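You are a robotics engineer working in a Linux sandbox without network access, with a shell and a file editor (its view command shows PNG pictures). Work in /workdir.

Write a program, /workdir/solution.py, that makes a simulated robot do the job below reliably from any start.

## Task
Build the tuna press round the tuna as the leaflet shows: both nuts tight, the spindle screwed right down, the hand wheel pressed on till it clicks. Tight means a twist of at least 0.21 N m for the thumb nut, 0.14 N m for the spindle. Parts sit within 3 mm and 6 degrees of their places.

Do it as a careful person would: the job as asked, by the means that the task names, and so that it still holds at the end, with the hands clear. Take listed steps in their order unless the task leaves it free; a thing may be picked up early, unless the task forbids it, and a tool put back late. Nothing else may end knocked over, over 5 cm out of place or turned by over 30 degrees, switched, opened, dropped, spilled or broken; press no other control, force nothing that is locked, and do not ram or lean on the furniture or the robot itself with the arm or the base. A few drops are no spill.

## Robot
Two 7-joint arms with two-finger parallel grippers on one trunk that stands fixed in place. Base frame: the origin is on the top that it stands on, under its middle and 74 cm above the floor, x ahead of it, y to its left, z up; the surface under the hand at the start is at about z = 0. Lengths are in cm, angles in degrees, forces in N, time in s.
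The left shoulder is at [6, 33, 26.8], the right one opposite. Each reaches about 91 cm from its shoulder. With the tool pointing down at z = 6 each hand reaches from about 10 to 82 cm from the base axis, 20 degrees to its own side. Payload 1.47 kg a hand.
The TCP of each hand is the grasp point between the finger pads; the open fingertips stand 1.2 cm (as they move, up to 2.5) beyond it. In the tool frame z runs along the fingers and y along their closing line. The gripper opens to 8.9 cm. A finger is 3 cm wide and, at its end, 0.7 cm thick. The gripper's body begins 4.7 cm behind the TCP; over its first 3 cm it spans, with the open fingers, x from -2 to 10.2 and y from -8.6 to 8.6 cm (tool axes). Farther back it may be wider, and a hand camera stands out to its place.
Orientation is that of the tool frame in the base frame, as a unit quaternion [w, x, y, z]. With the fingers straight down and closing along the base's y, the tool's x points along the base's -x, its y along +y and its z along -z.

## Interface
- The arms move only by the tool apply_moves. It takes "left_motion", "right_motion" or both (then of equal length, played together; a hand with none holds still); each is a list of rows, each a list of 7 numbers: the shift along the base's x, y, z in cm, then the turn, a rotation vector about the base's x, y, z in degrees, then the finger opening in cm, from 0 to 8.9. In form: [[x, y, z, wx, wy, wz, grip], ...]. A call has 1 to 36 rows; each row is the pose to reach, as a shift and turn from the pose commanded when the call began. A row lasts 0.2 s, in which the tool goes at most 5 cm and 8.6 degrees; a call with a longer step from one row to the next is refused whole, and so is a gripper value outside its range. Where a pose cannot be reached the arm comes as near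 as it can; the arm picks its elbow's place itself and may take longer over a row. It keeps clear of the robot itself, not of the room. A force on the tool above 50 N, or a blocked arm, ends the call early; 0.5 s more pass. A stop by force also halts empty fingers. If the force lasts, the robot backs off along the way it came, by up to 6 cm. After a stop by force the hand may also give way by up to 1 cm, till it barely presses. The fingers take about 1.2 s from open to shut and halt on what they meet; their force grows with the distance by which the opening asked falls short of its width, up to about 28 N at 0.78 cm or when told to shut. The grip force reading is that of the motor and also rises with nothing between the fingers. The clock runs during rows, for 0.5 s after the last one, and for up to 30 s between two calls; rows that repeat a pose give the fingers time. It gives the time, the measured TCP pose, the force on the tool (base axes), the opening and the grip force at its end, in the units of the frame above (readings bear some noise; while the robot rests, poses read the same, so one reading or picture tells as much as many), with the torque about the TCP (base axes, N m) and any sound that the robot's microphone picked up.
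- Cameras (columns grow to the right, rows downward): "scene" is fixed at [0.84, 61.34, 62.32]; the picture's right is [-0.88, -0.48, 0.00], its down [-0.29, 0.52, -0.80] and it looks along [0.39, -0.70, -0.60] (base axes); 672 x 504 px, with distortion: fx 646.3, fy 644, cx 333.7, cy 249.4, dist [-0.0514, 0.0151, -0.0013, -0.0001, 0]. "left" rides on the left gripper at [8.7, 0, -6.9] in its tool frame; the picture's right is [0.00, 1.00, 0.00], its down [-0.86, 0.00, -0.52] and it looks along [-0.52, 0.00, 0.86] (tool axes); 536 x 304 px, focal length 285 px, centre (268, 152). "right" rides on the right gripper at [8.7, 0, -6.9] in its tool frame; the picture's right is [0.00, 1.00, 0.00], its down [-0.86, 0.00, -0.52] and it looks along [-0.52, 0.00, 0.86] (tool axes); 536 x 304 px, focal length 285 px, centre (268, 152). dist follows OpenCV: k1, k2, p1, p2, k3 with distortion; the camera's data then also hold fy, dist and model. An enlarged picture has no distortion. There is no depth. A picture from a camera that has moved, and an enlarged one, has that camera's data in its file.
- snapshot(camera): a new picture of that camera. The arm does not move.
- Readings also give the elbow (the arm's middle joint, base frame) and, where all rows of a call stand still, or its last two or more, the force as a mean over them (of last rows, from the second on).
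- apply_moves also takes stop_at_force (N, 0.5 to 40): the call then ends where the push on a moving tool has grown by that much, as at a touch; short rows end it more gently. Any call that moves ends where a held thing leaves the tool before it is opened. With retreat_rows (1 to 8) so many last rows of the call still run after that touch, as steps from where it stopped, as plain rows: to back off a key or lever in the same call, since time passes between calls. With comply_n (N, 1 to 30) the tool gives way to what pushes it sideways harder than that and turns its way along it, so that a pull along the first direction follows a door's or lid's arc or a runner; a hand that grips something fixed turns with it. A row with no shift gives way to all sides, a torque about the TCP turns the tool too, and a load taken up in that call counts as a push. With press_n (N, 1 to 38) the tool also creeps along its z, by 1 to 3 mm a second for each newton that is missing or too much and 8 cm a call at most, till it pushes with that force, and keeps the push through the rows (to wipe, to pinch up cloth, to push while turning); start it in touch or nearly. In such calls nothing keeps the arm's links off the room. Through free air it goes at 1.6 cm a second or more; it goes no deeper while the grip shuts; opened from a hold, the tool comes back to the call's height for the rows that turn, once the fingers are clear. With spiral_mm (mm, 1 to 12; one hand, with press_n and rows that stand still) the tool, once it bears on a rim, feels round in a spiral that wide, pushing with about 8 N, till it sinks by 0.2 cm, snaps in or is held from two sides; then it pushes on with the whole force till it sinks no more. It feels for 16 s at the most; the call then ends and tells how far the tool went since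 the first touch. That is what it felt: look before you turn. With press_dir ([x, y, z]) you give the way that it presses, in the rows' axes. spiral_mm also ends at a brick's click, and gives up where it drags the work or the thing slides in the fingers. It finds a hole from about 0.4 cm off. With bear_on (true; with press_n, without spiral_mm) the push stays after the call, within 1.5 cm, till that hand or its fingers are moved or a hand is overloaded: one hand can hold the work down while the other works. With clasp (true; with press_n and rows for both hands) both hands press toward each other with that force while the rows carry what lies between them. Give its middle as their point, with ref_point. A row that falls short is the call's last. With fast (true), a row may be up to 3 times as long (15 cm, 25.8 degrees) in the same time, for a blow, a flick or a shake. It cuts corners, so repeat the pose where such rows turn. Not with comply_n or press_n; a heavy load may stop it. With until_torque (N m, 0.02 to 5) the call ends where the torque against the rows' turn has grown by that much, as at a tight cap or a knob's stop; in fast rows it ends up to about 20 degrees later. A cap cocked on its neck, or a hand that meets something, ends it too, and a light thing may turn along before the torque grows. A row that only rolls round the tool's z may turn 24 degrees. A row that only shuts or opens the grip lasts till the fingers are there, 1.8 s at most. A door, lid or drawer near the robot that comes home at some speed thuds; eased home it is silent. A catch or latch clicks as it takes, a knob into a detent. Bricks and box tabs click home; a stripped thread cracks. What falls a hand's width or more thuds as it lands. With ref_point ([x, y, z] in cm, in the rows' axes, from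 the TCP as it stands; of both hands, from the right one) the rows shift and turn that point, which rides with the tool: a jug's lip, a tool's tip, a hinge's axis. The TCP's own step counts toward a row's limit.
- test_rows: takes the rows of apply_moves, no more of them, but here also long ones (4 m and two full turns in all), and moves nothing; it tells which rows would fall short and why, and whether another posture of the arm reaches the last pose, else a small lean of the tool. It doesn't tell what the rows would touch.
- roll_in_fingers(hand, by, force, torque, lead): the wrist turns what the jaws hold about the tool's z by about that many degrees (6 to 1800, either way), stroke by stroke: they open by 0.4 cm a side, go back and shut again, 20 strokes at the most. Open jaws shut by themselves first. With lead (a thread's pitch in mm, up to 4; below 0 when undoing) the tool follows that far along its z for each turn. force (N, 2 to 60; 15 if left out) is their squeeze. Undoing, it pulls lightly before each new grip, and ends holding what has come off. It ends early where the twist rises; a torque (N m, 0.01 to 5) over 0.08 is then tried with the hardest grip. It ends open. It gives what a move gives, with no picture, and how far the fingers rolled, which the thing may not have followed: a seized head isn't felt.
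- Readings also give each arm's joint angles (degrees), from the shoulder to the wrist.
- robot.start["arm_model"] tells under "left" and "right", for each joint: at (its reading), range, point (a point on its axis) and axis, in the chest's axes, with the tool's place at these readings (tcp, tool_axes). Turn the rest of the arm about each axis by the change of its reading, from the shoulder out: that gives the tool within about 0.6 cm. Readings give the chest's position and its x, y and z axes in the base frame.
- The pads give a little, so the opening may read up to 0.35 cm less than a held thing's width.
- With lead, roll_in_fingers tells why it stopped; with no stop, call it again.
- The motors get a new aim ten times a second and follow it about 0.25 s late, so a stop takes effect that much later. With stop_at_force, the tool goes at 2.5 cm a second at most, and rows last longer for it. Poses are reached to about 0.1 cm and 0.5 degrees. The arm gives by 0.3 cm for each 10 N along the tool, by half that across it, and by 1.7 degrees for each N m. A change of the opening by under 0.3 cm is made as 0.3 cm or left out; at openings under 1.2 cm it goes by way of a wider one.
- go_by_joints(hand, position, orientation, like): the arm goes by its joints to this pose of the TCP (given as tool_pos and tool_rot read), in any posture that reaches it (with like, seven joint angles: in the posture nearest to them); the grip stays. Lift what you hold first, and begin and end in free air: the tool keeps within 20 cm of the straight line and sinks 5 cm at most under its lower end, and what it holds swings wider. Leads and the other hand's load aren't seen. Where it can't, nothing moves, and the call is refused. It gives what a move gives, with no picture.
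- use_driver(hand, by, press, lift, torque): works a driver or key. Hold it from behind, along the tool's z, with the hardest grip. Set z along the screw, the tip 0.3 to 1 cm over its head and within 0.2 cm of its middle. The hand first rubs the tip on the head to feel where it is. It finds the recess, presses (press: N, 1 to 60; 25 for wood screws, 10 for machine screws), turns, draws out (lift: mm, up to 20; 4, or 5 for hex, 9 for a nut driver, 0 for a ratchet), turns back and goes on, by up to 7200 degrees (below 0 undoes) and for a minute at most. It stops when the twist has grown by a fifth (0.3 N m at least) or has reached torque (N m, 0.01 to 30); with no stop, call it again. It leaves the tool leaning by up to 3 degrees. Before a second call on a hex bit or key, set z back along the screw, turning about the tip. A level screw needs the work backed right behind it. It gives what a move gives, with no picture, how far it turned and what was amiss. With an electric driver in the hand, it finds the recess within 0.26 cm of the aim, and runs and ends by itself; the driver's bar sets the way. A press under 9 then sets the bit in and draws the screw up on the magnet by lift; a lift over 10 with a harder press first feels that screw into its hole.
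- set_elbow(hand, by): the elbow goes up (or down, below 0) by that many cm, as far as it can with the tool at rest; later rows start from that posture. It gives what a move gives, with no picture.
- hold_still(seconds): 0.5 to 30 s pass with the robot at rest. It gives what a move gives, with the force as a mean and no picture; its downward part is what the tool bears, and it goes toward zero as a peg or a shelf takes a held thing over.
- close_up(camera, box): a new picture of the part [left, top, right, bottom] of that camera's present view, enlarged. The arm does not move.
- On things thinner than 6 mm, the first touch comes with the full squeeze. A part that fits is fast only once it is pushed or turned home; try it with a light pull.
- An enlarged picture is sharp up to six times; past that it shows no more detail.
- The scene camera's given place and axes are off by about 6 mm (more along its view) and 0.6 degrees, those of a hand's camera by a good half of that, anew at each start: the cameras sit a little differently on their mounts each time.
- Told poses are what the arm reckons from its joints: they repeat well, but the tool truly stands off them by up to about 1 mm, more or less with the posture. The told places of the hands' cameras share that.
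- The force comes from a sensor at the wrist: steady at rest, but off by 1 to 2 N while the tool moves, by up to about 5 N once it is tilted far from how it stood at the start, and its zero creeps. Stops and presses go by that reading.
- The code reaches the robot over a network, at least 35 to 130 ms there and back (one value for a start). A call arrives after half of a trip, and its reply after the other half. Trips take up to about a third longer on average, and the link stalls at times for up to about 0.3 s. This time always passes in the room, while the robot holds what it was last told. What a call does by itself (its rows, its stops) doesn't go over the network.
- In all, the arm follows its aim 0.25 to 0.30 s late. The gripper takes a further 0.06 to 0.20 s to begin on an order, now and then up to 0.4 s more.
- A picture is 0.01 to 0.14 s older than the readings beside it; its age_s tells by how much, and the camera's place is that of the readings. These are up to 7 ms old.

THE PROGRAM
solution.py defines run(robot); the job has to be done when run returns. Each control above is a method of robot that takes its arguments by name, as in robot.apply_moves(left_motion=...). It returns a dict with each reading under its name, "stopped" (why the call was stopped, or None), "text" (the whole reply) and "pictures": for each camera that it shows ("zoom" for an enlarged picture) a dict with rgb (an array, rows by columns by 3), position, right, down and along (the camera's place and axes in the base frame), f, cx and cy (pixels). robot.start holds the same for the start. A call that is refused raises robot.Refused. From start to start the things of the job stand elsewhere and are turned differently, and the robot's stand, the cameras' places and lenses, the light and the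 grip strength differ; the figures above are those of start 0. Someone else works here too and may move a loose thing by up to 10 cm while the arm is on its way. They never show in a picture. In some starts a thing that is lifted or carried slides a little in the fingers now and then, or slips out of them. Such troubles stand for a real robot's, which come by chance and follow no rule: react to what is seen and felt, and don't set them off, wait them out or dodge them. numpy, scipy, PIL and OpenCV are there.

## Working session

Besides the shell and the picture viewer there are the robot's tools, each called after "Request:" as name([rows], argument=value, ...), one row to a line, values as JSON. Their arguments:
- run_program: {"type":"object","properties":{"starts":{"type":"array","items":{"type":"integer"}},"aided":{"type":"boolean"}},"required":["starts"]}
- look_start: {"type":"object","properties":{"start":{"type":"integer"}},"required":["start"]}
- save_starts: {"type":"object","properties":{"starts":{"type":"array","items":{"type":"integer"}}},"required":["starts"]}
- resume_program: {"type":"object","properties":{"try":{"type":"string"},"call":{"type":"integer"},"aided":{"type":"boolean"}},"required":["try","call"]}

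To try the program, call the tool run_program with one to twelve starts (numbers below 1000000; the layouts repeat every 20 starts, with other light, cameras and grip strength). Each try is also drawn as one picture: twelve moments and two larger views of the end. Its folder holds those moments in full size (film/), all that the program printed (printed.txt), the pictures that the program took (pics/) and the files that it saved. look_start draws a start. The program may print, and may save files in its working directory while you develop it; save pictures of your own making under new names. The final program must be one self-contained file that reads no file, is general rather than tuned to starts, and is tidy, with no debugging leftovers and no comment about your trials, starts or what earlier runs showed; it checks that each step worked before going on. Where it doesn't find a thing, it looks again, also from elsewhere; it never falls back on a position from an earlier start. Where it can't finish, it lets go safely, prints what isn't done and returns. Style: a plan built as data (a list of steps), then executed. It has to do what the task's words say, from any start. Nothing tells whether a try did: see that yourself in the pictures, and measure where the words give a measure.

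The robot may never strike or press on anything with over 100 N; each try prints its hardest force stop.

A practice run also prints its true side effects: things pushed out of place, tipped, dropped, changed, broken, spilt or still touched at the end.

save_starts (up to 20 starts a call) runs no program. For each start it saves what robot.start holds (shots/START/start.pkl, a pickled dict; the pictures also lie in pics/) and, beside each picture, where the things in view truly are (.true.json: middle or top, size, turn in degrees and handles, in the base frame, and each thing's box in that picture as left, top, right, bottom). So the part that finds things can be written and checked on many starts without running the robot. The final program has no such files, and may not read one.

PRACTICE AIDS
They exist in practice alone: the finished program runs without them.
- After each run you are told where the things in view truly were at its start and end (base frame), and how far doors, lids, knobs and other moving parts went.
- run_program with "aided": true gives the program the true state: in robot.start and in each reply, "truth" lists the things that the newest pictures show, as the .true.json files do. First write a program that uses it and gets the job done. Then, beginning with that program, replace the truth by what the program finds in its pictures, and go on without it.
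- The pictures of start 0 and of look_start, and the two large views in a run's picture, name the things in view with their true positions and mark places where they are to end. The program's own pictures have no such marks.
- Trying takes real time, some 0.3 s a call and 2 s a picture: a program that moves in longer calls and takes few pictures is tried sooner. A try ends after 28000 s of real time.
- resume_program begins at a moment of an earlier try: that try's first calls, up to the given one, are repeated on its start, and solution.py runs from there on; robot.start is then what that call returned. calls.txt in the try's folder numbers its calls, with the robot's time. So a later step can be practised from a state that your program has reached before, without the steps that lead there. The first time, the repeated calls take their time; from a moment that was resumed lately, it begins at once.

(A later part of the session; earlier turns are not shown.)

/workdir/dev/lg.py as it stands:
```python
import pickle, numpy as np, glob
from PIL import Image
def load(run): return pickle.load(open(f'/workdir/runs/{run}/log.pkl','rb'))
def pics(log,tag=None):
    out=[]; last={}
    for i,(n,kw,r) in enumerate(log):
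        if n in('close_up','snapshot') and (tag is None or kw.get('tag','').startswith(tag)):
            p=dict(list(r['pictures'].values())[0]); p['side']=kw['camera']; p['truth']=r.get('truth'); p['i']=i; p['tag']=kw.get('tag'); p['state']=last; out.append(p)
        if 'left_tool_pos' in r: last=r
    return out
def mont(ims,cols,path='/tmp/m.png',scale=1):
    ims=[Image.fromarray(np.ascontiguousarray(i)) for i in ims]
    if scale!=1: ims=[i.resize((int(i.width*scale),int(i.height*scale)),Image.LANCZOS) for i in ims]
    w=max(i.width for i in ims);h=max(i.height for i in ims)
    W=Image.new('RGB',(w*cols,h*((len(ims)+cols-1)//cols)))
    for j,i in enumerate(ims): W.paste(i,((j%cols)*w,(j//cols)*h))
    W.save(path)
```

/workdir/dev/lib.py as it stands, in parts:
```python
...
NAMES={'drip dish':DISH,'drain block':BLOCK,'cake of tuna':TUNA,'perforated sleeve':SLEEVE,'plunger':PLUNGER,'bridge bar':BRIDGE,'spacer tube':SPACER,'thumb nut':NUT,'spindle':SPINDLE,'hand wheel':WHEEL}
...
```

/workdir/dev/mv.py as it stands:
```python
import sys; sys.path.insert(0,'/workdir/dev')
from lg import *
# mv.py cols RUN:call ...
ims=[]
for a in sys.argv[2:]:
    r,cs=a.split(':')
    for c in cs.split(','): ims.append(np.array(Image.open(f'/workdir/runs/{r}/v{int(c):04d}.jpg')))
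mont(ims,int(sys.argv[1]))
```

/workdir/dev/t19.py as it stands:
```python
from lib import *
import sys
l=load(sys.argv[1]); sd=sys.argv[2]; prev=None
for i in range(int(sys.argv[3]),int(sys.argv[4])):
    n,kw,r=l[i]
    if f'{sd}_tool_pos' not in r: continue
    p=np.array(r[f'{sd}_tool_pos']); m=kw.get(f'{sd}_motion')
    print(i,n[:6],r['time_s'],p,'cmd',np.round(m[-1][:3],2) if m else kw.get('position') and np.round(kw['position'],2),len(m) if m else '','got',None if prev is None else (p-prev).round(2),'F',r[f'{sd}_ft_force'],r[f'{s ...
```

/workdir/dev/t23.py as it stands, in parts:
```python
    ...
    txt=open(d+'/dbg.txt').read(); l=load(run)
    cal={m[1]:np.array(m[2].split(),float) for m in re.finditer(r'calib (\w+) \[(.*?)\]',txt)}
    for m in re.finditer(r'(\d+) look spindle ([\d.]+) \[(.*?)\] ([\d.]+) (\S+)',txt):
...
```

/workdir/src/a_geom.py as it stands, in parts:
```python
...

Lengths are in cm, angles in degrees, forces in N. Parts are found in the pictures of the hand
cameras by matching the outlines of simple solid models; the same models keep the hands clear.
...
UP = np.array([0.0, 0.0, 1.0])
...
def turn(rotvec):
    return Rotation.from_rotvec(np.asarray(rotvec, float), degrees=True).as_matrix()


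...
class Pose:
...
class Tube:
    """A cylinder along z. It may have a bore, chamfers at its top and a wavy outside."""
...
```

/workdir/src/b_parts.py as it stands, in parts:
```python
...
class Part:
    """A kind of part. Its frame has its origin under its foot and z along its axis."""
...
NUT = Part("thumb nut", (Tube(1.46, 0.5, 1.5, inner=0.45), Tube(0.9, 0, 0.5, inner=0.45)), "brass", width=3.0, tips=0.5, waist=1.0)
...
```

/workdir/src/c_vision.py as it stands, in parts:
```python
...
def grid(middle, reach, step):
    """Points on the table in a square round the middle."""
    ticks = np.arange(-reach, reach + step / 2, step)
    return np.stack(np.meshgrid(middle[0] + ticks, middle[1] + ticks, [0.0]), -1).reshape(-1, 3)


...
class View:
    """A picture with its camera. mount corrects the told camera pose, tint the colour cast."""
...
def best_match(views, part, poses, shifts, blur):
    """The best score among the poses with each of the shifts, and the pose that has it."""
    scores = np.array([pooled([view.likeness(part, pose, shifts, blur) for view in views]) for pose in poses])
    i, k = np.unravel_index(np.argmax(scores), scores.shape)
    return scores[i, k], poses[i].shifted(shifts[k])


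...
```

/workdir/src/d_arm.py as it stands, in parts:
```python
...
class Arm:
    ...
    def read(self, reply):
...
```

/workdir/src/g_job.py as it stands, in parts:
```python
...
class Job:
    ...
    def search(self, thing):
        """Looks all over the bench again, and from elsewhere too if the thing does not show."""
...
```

```bash
cd /workdir/dev; grep -v -E "lower|  over|still there|spot" ../runs/018_start14/dbg.txt | cut -c1-190 | sed -n '8,110p'
```

```text
  94 look drip dish 0.68 [25.89 2.03 5.20] 0.00 112.73
  94 SEAT drip dish [-0.04 0.02 4.20]
  94 fetch drain block right tilt 0 width 5.30 yaw 142.43 to [-0.10 -0.01 4.60]
 100 look drain block 0.69 [28.92 34.00 2.25] 0.00 89.93
 104 gripped 5.28 [0.00 0.10 0.50] [0.04 -0.00 0.02]
 111 in hand drain block 0.58 0.59 [0.00 0.00 -0.02]
 118 look drain block 0.66 [25.80 2.00 5.65] 0.00 82.58
 118 SEAT drain block [-0.13 -0.01 4.60]
 118 fetch tuna left tilt 0 width 5.00 yaw 112.43 to [-0.13 -0.01 6.70]
 125 look tuna 0.59 [42.77 24.24 2.70] 0.00 89.93
 129 gripped 4.46 [-0.10 0.10 2.10] [-0.00 -0.04 0.04]
 144 TROUBLE the left hand was stopped: stopped in row 1 (left hand): the held thing left the tool; the commanded pose is now the measured one
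 154 on press tuna 0.62 [0.00 -0.00 0.00]
 170 look tuna 0.53 [25.86 2.13 8.20] 0.00 89.93
 170 SEAT tuna [-0.13 0.08 6.70]
 170 fetch sleeve left tilt 0 width 6.10 yaw 112.43 to [-0.13 -0.01 4.60]
 175 look sleeve 0.74 [45.90 34.19 4.38] 0.00 89.93
 179 gripped 6.07 [0.00 0.20 0.90] [-0.01 0.02 -0.01]
 186 in hand sleeve 0.55 0.48 [0.00 0.00 -0.14]
 195 look sleeve 0.60 [25.89 2.04 7.78] 0.00 22.53
 195 SEAT sleeve [-0.10 -0.00 4.60]
 195 fetch plunger left tilt -12 width 1.80 yaw 67.43 to [-0.10 -0.00 9.70]
 201 look plunger 0.65 [19.40 -24.76 2.90] 0.00 89.93
 205 gripped 1.82 [-0.10 0.20 0.00] [0.07 0.02 -0.01]
 212 in hand plunger 0.56 0.52 [0.00 0.00 0.10]
 220 look plunger 0.57 [25.88 2.07 11.40] 0.00 67.43
 220 SEAT plunger [-0.11 0.02 9.70]
 220 fetch spacer right tilt 0 width 2.00 yaw 112.43 to [-0.09 7.97 4.20]
 225 look spacer 0.67 [34.92 -22.95 5.85] 0.00 89.93
 229 gripped 2.01 [-0.10 0.40 0.30] [-0.03 0.03 0.02]
 235 in hand spacer 0.55 0.60 [0.00 0.00 0.02]
 244 look spacer 0.67 [25.87 10.03 8.85] 0.00 112.32
 244 SEAT spacer [-0.04 8.01 4.20]
 244 fetch spacer right tilt 0 width 2.00 yaw 112.43 to [-0.04 -8.03 4.20]
 248 look spacer 0.68 [34.91 -28.97 5.85] 0.00 89.93
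 252 gripped 2.01 [0.10 0.10 0.20] [-0.02 0.01 0.05]
 258 in hand spacer 0.57 0.59 [0.00 0.00 0.06]
 267 look spacer 0.63 [25.95 -6.01 8.85] 0.00 112.58
 267 SEAT spacer [0.01 -8.02 4.20]
 267 fetch bridge right tilt 0 width 3.20 yaw 89.93 to [-0.06 -0.03 13.50]
 272 look bridge 0.75 [42.46 -23.45 3.30] 0.00 90.04
 276 gripped 3.20 [-0.10 0.20 0.10] [-0.02 -0.01 0.07]
 282 in hand bridge 0.43 0.45 [0.00 0.00 0.02]
 289 look bridge 0.65 [25.88 2.01 14.40] 0.00 90.08
 289 SEAT bridge [-0.05 -0.00 13.50]
 289 fetch thumb nut right tilt 0 width 3.00 yaw 22.43 to [-0.09 7.97 15.45]
 294 look thumb nut 0.67 [29.27 -26.08 1.95] 0.00 89.93
 298 gripped 3.00 [-0.10 0.50 0.40] [-0.01 0.01 0.00]
 304 in hand thumb nut 0.55 0.53 [0.00 0.00 -0.10]
 310   roll 0.23 None ['fingers rolled: 720.0', 'strokes: 5']
 311   roll 0.54 None ['fingers rolled: 720.0', 'strokes: 5']
 312   roll 0.81 None ['fingers rolled: 720.0', 'strokes: 5']
 313   roll 0.84 the twist at the wrist rose to the torque asked for ['fingers rolled: 26.0', 'strokes: 2']
 317 look thumb nut 0.64 [25.95 10.00 15.45] 0.00 -157.68
 317 SEAT thumb nut [0.03 7.99 14.70]
 317 fetch thumb nut right tilt 0 width 3.00 yaw -7.57 to [-0.04 -8.03 15.45]
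 322 look thumb nut 0.65 [28.89 -40.93 0.75] 180.00 -90.00
 322 fetch thumb nut right tilt 50 width 3.00 yaw -120.00 to [9.00 -17.00 2.80]
 328 look thumb nut 0.67 [28.91 -40.88 0.75] 0.00 89.93
 328 fetch thumb nut right tilt 0 width 3.00 yaw -7.57 to [-0.04 -8.03 15.45]
 334 look thumb nut 0.65 [29.08 -40.98 0.75] 0.00 89.93
 337 TROUBLE the fingers meet something on their way to the thumb nut
 363 fetch thumb nut right tilt 0 width 3.00 yaw 37.43 to [-0.04 -8.03 15.45]
 368 look thumb nut 0.64 [29.10 -40.75 0.75] 0.00 89.93
 368 fetch thumb nut right tilt 0 width 3.00 yaw -97.57 to [-0.04 -8.03 15.45]
 374 look thumb nut 0.55 [28.90 -40.93 0.75] 180.00 -90.00
 374 fetch thumb nut right tilt 50 width 3.00 yaw -120.00 to [9.00 -17.00 2.80]
 380 look thumb nut 0.68 [28.92 -40.88 0.75] 0.00 89.93
 380 fetch thumb nut right tilt 0 width 3.00 yaw 37.43 to [-0.04 -8.03 15.45]
 386 look thumb nut 0.63 [29.12 -40.73 0.75] 0.00 89.93
 386 fetch thumb nut right tilt 0 width 3.00 yaw -97.57 to [-0.04 -8.03 15.45]
 392 look thumb nut 0.55 [28.89 -40.92 0.75] 180.00 -90.00
 392 fetch thumb nut right tilt 50 width 3.00 yaw -120.00 to [9.00 -17.00 2.80]
 398 look thumb nut 0.68 [28.92 -40.87 0.75] 0.00 89.93
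 398 fetch thumb nut right tilt 0 width 3.00 yaw 37.43 to [-0.04 -8.03 15.45]
 404 look thumb nut 0.63 [29.08 -40.75 0.75] 0.00 89.93
 404 fetch thumb nut right tilt 0 width 3.00 yaw -97.57 to [-0.04 -8.03 15.45]
 410 look thumb nut 0.55 [28.88 -40.93 0.75] 180.00 -90.00
 410 fetch thumb nut right tilt 50 width 3.00 yaw -120.00 to [9.00 -17.00 2.80]
 416 look thumb nut 0.67 [28.91 -40.89 0.75] 0.00 89.93
 416 fetch thumb nut right tilt 0 width 3.00 yaw 37.43 to [-0.04 -8.03 15.45]
 422 look thumb nut 0.63 [29.12 -40.76 0.75] 0.00 89.93
 422 fetch thumb nut right tilt 0 width 3.00 yaw -97.57 to [-0.04 -8.03 15.45]
 428 look thumb nut 0.54 [28.87 -40.92 0.75] 180.00 -90.00
 428 fetch thumb nut right tilt 50 width 3.00 yaw -120.00 to [9.00 -17.00 2.80]
 434 look thumb nut 0.67 [28.94 -40.87 0.75] 0.00 89.93
 434 fetch thumb nut right tilt 0 width 3.00 yaw 37.43 to [-0.04 -8.03 15.45]
 440 look thumb nut 0.63 [29.14 -40.73 0.75] 0.00 89.93
```

```bash
cd /workdir/dev; python mv.py 3 018_start14:322,328,334,368,374,294; python t19.py 018_start14 left 136 146 | cut -c1-200; python t19.py 018_start14 right 335 340 | cut -c1-200; python - <<'EOF'
from lg import *
l=load('018_start14')
for i in (322,334,368,440): print([t for t in l[i][2]['truth'] if 'nut' in t['name']])
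EOF
```

```text
136 apply_ 206.7 [25.83  2.01 10.56] cmd [ 0.02 -0.   -0.5 ] 5 got None F [-0.2, 0.0, -0.1] 4.46 
137 apply_ 211.4 [25.84  1.98  9.56] cmd [ 0.    0.   -1.11] 19 got [ 0.01 -0.03 -1.  ] F [-0.4, 0.5, 1.1] 4.46 stopped in row 19 (left hand): the force on the tool changed by as much as was asked; th
138 apply_ 212.5 [25.84  1.98  9.55] cmd [0. 0. 0.] 1 got [ 0.    0.   -0.01] F [-0.2, 0.3, 0.5] 6.01 
139 apply_ 213.5 [25.84  1.98  9.55] cmd [0. 0. 0.] 1 got [0. 0. 0.] F [-0.2, 0.3, 0.5] 6.6 
140 apply_ 214.6 [25.89  2.04 14.5 ] cmd [0.   0.   4.89] 2 got [0.05 0.06 4.95] F [0.0, 0.0, 0.6] 6.6 
141 go_by_ 217.2 [25.88  2.07 14.43] cmd [25.86  2.04 14.45]  got [-0.01  0.03 -0.07] F [-0.3, 0.1, 0.6] 6.6 
142 apply_ 218.0 [25.85  2.1  12.91] cmd [ 0.    0.   -1.49] 1 got [-0.03  0.03 -1.52] F [0.1, 0.1, 0.4] 6.6 
143 apply_ 222.1 [25.87  2.04  9.54] cmd [ 0.   0.  -3.4] 17 got [ 0.02 -0.06 -3.37] F [-0.2, -0.1, 0.6] 6.6 
144 apply_ 223.8 [25.87  2.04  9.56] cmd [0. 0. 0.] 1 got [0.   0.   0.02] F [-0.4, 0.0, 0.4] 5.64 stopped in row 1 (left hand): the held thing left the tool; the commanded pose is now the measured on
145 apply_ 225.1 [25.87  2.04  9.56] cmd [0. 0. 0.] 1 got [0. 0. 0.] F [-0.4, -0.1, 0.2] 5.97 
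335 apply_ 708.7 [ 29.01 -41.     5.02] cmd [ 0.17 -0.1  -2.  ] 1 got None F [-0.2, 0.2, 0.2] 5.45 
336 apply_ 710.4 [ 29.08 -40.93   3.42] cmd [ 0.  0. -2.] 5 got [ 0.07  0.07 -1.6 ] F [-0.3, 0.4, 1.7] 5.45 stopped in row 5 (right hand): the force on the tool changed by as much as was asked; the co
337 apply_ 711.7 [ 29.09 -41.     3.42] cmd [ 0.   0.  -0.1] 3 got [ 0.01 -0.07  0.  ] F [-1.2, 0.4, 3.9] 5.48 
338 apply_ 712.5 [ 29.09 -41.     3.42] cmd [0. 0. 0.] 1 got [0. 0. 0.] F [-1.3, 0.5, 3.9] 5.48 
339 apply_ 714.0 [ 29.09 -40.97   7.28] cmd [0. 0. 4.] 4 got [0.   0.03 3.86] F [-0.1, 0.0, 0.1] 5.45 
[{'name': 'thumb nut', 'centre': [26.0, 10.0, 15.4], 'size': [3.0, 3.0, 1.5], 'yaw': 89.0, 'tilt': 0, 'foot_top_z': [14.7, 16.2]}, {'name': 'thumb nut', 'centre': [28.9, -40.9, 0.8], 'size': [3.0, 3.0, 1.5], 'yaw': 75.0, 'tilt': 180, 'foot_top_z': [0.0, 1.5]}]
[{'name': 'thumb nut', 'centre': [26.0, 10.0, 15.4], 'size': [3.0, 3.0, 1.5], 'yaw': 89.0, 'tilt': 0, 'foot_top_z': [14.7, 16.2]}, {'name': 'thumb nut', 'centre': [28.9, -40.9, 0.8], 'size': [3.0, 3.0, 1.5], 'yaw': 75.0, 'tilt': 180, 'foot_top_z': [0.0, 1.5]}]
[{'name': 'thumb nut', 'centre': [26.0, 10.0, 15.4], 'size': [3.0, 3.0, 1.5], 'yaw': 89.0, 'tilt': 0, 'foot_top_z': [14.7, 16.2]}, {'name': 'thumb nut', 'centre': [28.9, -40.9, 0.8], 'size': [3.0, 3.0, 1.5], 'yaw': 75.0, 'tilt': 180, 'foot_top_z': [0.0, 1.5]}]
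[{'name': 'thumb nut', 'centre': [26.0, 10.0, 15.4], 'size': [3.0, 3.0, 1.5], 'yaw': 89.0, 'tilt': 0, 'foot_top_z': [14.7, 16.2]}, {'name': 'thumb nut', 'centre': [28.9, -40.9, 0.8], 'size': [3.0, 3.0, 1.5], 'yaw': 75.0, 'tilt': 180, 'foot_top_z': [0.0, 1.5]}]
```

View /tmp/m.png

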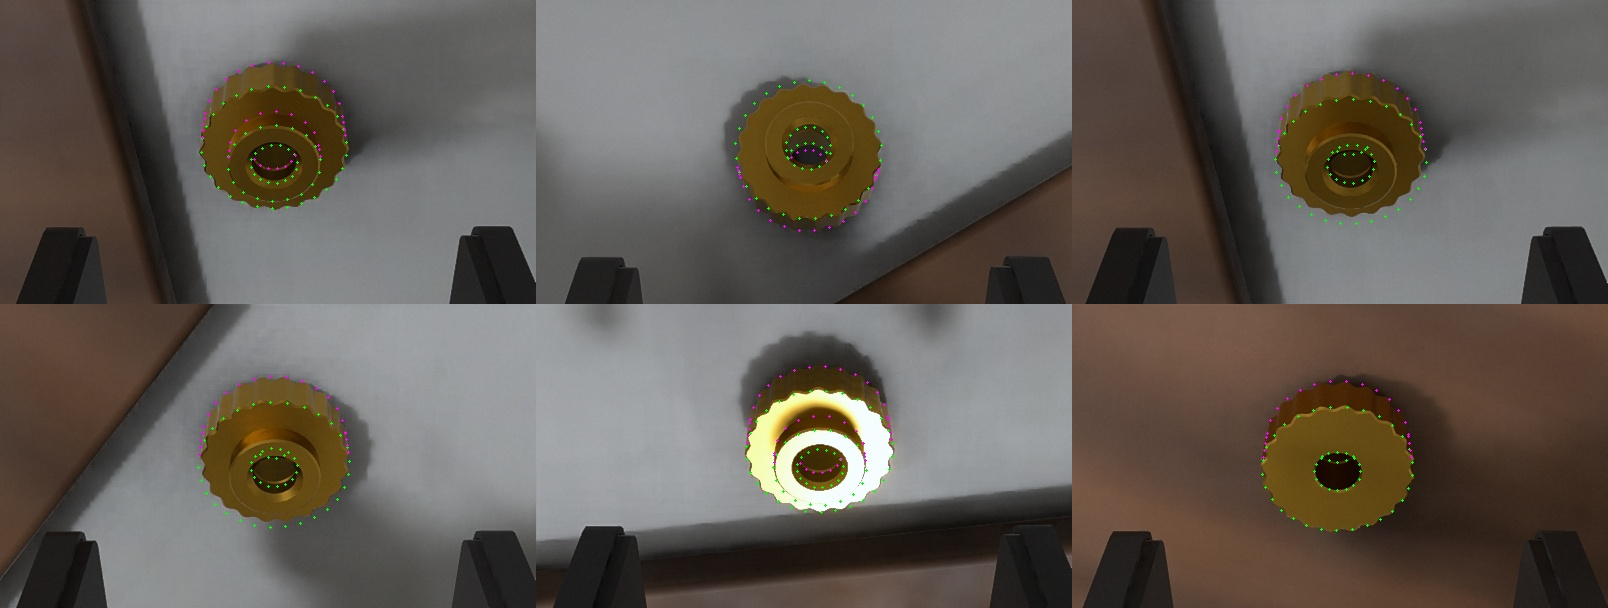

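```bash
cd /workdir/dev; cat > t26.py <<'EOF'
# true seat offsets (mm) of the built-in parts, as last told, against what the program measured
from lib import *
import sys,glob,os,re
inv={v.name:k for k,v in NAMES.items()}
for d in sorted(glob.glob('/workdir/runs/'+sys.argv[1]+'*')):
    l=load(os.path.basename(d)); txt=open(d+'/dbg.txt').read()
    C=np.array(re.search(r'calib left \[.*?\] \[(.*?)\]',txt)[1].split(),float).round()
    out=[]
    for m in re.finditer(r'(\d+) SEAT (.*) \[(.*?)\]',txt):
        seat=np.array(m[3].split(),float); nom=np.array([0,8*np.sign(seat[1])*(abs(seat[1])>4)])
        def last(rng):
            for i in rng:
                T=[t for t in l[i][2].get('truth') or [] if t['name']==inv[m[2]] and np.linalg.norm(t['centre'][:2]-C[:2]-nom)<1.5]
                if T: return (10*(T[0]['centre'][:2]-C[:2]-nom)).round().astype(int)
        a,b=last([int(m[1])]),last(range(len(l)-1,0,-1))
        f=lambda v:'?' if v is None else f'{v[0]},{v[1]}'
        out.append(f"{m[2].split()[-1][:3]} {f((10*(seat[:2]-nom)).round().astype(int))}/{f(a)}"+(f">{f(b)}" if f(a)!=f(b) else ''))
    print(d.split('_')[-1],' '.join(out))
EOF
python t26.py 018; cat > t27.py <<'EOF'
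from lib import *
import re,glob,os
BOSS=Part("boss",(Tube(0.9,0,0.5,inner=0.6),),"brass")
N2=replace(NUT,solids=(NUT.solids[0],BOSS.solids[0]))
for d in sorted(glob.glob('/workdir/runs/018*')):
    txt=open(d+'/dbg.txt').read(); l=load(os.path.basename(d))
    cal={m[1]:np.array(m[2].split(),float) for m in re.finditer(r'calib (\w+) \[(.*?)\]',txt)}
    out=[]
    for m in list(re.finditer(r'(\d+) look thumb nut ([\d.]+) \[(.*?)\]',txt))[:8]:
        n,kw,r=l[int(m[1])]; c=np.array(m[3].split(),float)
        if float(m[2])<.3: continue
        t=min([t for t in r['truth'] if 'nut' in t['name']],key=lambda t:np.linalg.norm(t['centre']-c))
        v=View(r['pictures']['zoom'],cal[kw['camera']][3:],np.ones(3)); v.by_colour=0
        up=best_match([v],N2,[Pose(c-.75*UP)],grid([0,0],.5,.1),.1); dn=best_match([v],N2,[Pose(c+.75*UP,turn([180,0,0]))],grid([0,0],.5,.1),.1)
        RIM=Part('r',(Tube(.9,0,.5),),'brass')
        out.append(f"{'F' if t['tilt']>90 else 'u'}{int(100*up[0])}/{int(100*dn[0])}/{int(100*best_match([v],BOSS,[dn[1]],grid([0,0],.1,.05),.05)[0])}/{int(100*best_match([v],RIM,[dn[1]],grid([0,0],.1,.05),.05)[0])}")
    print(d[-3:],*out)
EOF
python t27.py
```

```text
start0 dis 0,-1/0,-1 blo 0,-1/0,-1 tun 1,-2/0,-1 sle 1,-1/1,-1 plu 1,-2/1,-1 spa 0,0/0,0>-1,0 spa 0,0/0,0 bri 0,1/0,0>0,1 nut 0,0/0,0 nut 0,0/0,0 spi 0,0/0,0>0,1 whe 0,1/0,1
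start14 dis 0,0/0,0>-1,0 blo -1,0/-1,0>-2,0 tun -1,1/-1,1>-2,1 sle -1,0/-1,1>-3,1 plu -1,0/-1,0>-2,0 spa 0,0/0,0 spa 0,0/0,0 bri 0,0/0,0 nut 0,0/0,0
start2 dis 0,0/0,0 blo 1,0/1,0 tun 2,0/1,1 sle 1,0/1,0 plu 0,0/1,0>0,0 spa 1,0/0,0 spa 0,0/0,0 bri 0,0/0,0 nut 0,0/0,0 nut 0,0/0,0
start3 dis 0,0/0,-1 blo -1,-1/-1,-1 tun 0,-1/-1,0 sle -1,-2/-1,-1 plu -1,-2/-1,-2 spa 0,0/-1,0 spa 0,0/0,0 bri 0,1/0,1 nut 0,0/0,0 nut 0,0/0,0
start4 dis 0,1/0,1>0,0 blo 0,1/1,1>0,1 tun 1,0/0,1 sle 0,1/1,1 plu 1,1/1,1 spa 0,1/0,0>-1,0 spa 0,0/0,0>0,-1 bri 0,1/0,0 nut 0,0/0,0>-1,0 nut 0,0/0,0
start6 dis 0,0/0,0>1,1 blo 0,1/0,1>2,2 tun 1,0/0,1>2,2 sle 1,2/1,2>2,2 plu 2,2/1,2>2,2 spa 0,0/0,0>1,0 spa 0,0/0,0 bri 0,1/0,1 nut 0,0/0,0 nut 0,0/0,0
start7 dis 1,0/1,0 blo 1,0/1,0 tun 2,-1/1,-1 sle 1,-1/1,0>2,0 plu 1,-1/1,-1>2,-1 spa 0,0/0,0 spa 0,0/1,0 bri 0,0/0,0 nut 1,0/0,0 nut 0,0/0,0 spi 1,0/0,0 whe 0,0/0,0
start9 dis -1,0/0,0>-1,-1 blo -1,0/-1,0>-2,-1 tun 0,-1/-1,0>-2,-1 sle -2,-1/-2,0>-2,-1 plu -3,0/-3,-1 spa 0,0/0,0 spa -1,0/-1,0 bri 0,1/0,0 nut 0,0/0,0 nut 0,0/0,0
rt0 u71/45/11/17 u63/46/12/17 u77/54/17/21 u67/47/15/21
t14 u72/48/16/19 u63/44/24/10 F67/65/61/63 F72/58/45/44 F67/65/60/64 F66/58/55/56 F67/69/72/66 F71/58/45/43
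rt2 u70/45/14/17 u69/47/8/19 u76/53/17/18 u67/47/18/18
rt3 u76/45/12/14 u64/47/15/21 u67/44/18/31 u73/47/14/13 u67/47/10/23
rt4 u71/45/13/16 u64/45/15/15 u69/46/13/17 u63/44/7/18
rt6 u72/48/16/14 u67/46/8/21 u76/49/11/29 u73/48/15/15 u66/47/12/27
rt7 u78/57/18/22 u57/43/20/29 u79/50/13/30 u74/49/16/21 u68/49/21/13
rt9 u82/51/14/26 u71/46/15/16 u66/44/6/20 u75/47/13/28 u74/48/15/15 u54/37/7/15
```

```bash
cd /workdir/dev; cat > t28.py <<'EOF'
from lib import *
import sys,re
for run in sys.argv[1:]:
    l=load(run); txt=open(f'/workdir/runs/{run}/dbg.txt').read()
    C=np.array(re.search(r'calib left \[.*?\] \[(.*?)\]',txt)[1].split(),float).round()
    print(run,[(m[1],m[2][-5:]) for m in re.finditer(r'(\d+) SEAT (.*) \[',txt)])
    for nm in('drip dish','drain block','cake of tuna','perforated sleeve','plunger'):
        prev=None;out=[];t=0
        for i,(n,kw,r) in enumerate(l):
            t=r.get('time_s',t)
            for T in r.get('truth') or []:
                if T['name']==nm and np.linalg.norm(T['centre'][:2]-C[:2])<1 and n=='close_up':
                    v=tuple((10*(T['centre'][:2]-C[:2])).round().astype(int))+(T['yaw'],)
                    if prev is None or v[:2]!=prev[:2]: out.append(f"{i}@{t:.0f}:{v[0]},{v[1]} y{v[2]:.0f}")
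                    prev=v
        print('  ',nm[-6:],' | '.join(out))
EOF
python t28.py 018_start14 018_start6 018_start9 018_start7 018_start2
```

```text
018_start14 [('94', ' dish'), ('118', 'block'), ('170', 'tuna'), ('195', 'leeve'), ('220', 'unger'), ('244', 'pacer'), ('267', 'pacer'), ('289', 'ridge'), ('317', 'b nut')]
   p dish 87@134:-1,-1 y-67 | 94@144:0,0 y-67 | 118@180:-1,0 y-67
    block 111@168:-1,0 y-97 | 317@681:-2,0 y-97
   f tuna 151@232:-1,0 y-118 | 170@263:-1,1 y-118 | 317@681:-2,1 y-118
   sleeve 186@283:-1,0 y-50 | 195@313:-1,1 y-50 | 317@681:-3,1 y-50
   lunger 212@338:-1,0 y154 | 317@681:-2,0 y154
018_start6 [('94', ' dish'), ('119', 'block'), ('148', 'tuna'), ('176', 'leeve'), ('201', 'unger'), ('225', 'pacer'), ('248', 'pacer'), ('270', 'ridge'), ('332', 'b nut'), ('380', 'b nut')]
   p dish 87@136:0,0 y2 | 119@185:0,1 y2 | 176@286:1,1 y2
    block 112@173:1,1 y170 | 119@185:0,1 y170 | 176@286:1,2 y170 | 380@908:2,2 y170
   f tuna 148@230:0,1 y6 | 176@286:2,2 y6
   sleeve 165@253:1,2 y103 | 322@524:2,2 y103
   lunger 193@308:2,2 y-74 | 201@324:1,2 y-74 | 322@524:2,2 y-74
018_start9 [('94', ' dish'), ('119', 'block'), ('148', 'tuna'), ('189', 'leeve'), ('214', 'unger'), ('237', 'pacer'), ('260', 'pacer'), ('282', 'ridge'), ('349', 'b nut'), ('397', 'b nut')]
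   p dish 87@134:-1,0 y-53 | 94@145:0,0 y-54 | 174@279:-1,-1 y-54
    block 112@171:-1,0 y-67 | 174@279:-1,-1 y-67 | 189@296:-2,-1 y-67
   f tuna 148@228:-1,0 y86 | 174@279:-2,-1 y86
   sleeve 164@249:-2,-2 y-146 | 174@279:-2,-1 y-146 | 189@296:-2,0 y-146 | 214@336:-2,-1 y-146
   lunger 207@321:-3,-1 y119
018_start7 [('94', ' dish'), ('118', 'block'), ('148', 'tuna'), ('174', 'leeve'), ('199', 'unger'), ('222', 'pacer'), ('247', 'pacer'), ('271', 'ridge'), ('299', 'b nut'), ('348', 'b nut'), ('397', 'indle'), ('427', 'wheel')]
   p dish 87@132:1,-1 y-67 | 94@142:1,0 y-67
    block 111@162:2,0 y-73 | 118@174:1,0 y-73
   f tuna 148@221:1,-1 y77
   sleeve 165@245:1,0 y-11 | 348@877:2,0 y-11
   lunger 191@298:2,0 y5 | 199@314:1,-1 y5 | 397@1050:2,-1 y5
018_start2 [('95', ' dish'), ('119', 'block'), ('179', 'tuna'), ('205', 'leeve'), ('230', 'unger'), ('254', 'pacer'), ('277', 'pacer'), ('299', 'ridge'), ('327', 'b nut'), ('356', 'b nut')]
   p dish 88@135:0,0 y-157
    block 112@173:0,0 y-112 | 119@185:1,0 y-112
   f tuna 179@274:1,1 y-61
   sleeve 196@296:2,1 y-54 | 205@326:1,0 y-55
   lunger 222@349:1,0 y102 | 327@678:0,0 y102
```

```bash
cd /workdir/dev; python mv.py 3 018_start0:340,346,354 018_start7:365,376,386; sed -n '108,120p' ../runs/018_start0/dbg.txt | cut -c1-160
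```

```text
 323 SEAT thumb nut [-0.03 -7.99 14.70]
 323 fetch spindle right tilt 42 width 3.00 yaw 140.00 to [9.00 -17.00 1.20]
 329 look spindle 0.52 [41.52 -19.60 2.67] 90.00 -48.00
 333 gripped 2.97 [-1.00 -0.40 0.70] [0.04 0.02 -0.01]
 340 in hand spindle 0.19 0.00 [0.00 0.00 0.18]
 342   over [-0.01 -0.03 2.59] [-0.24 0.03 0.07]
 343   lower [-0.02 -0.03 1.14] [-1.10 0.20 0.80] stopped in row 15 (rig
 344   push [-0.02 -0.03 1.14] [-1.50 0.00 3.90] [-0.25 0.03 -0.08]
 346 in hand spindle 0.45 0.00 [0.00 0.00 -1.50]
 348 fetch spindle right tilt 0 width 3.00 yaw -27.35 to [-0.16 0.04 14.75]
 354 look spindle 0.40 [39.71 -24.86 3.25] 0.28 -49.85
 358 gripped 3.00 [-0.30 -0.10 0.10] [0.02 0.03 0.04]
 364 in hand spindle 0.40 0.35 [0.00 0.00 0.10]
```

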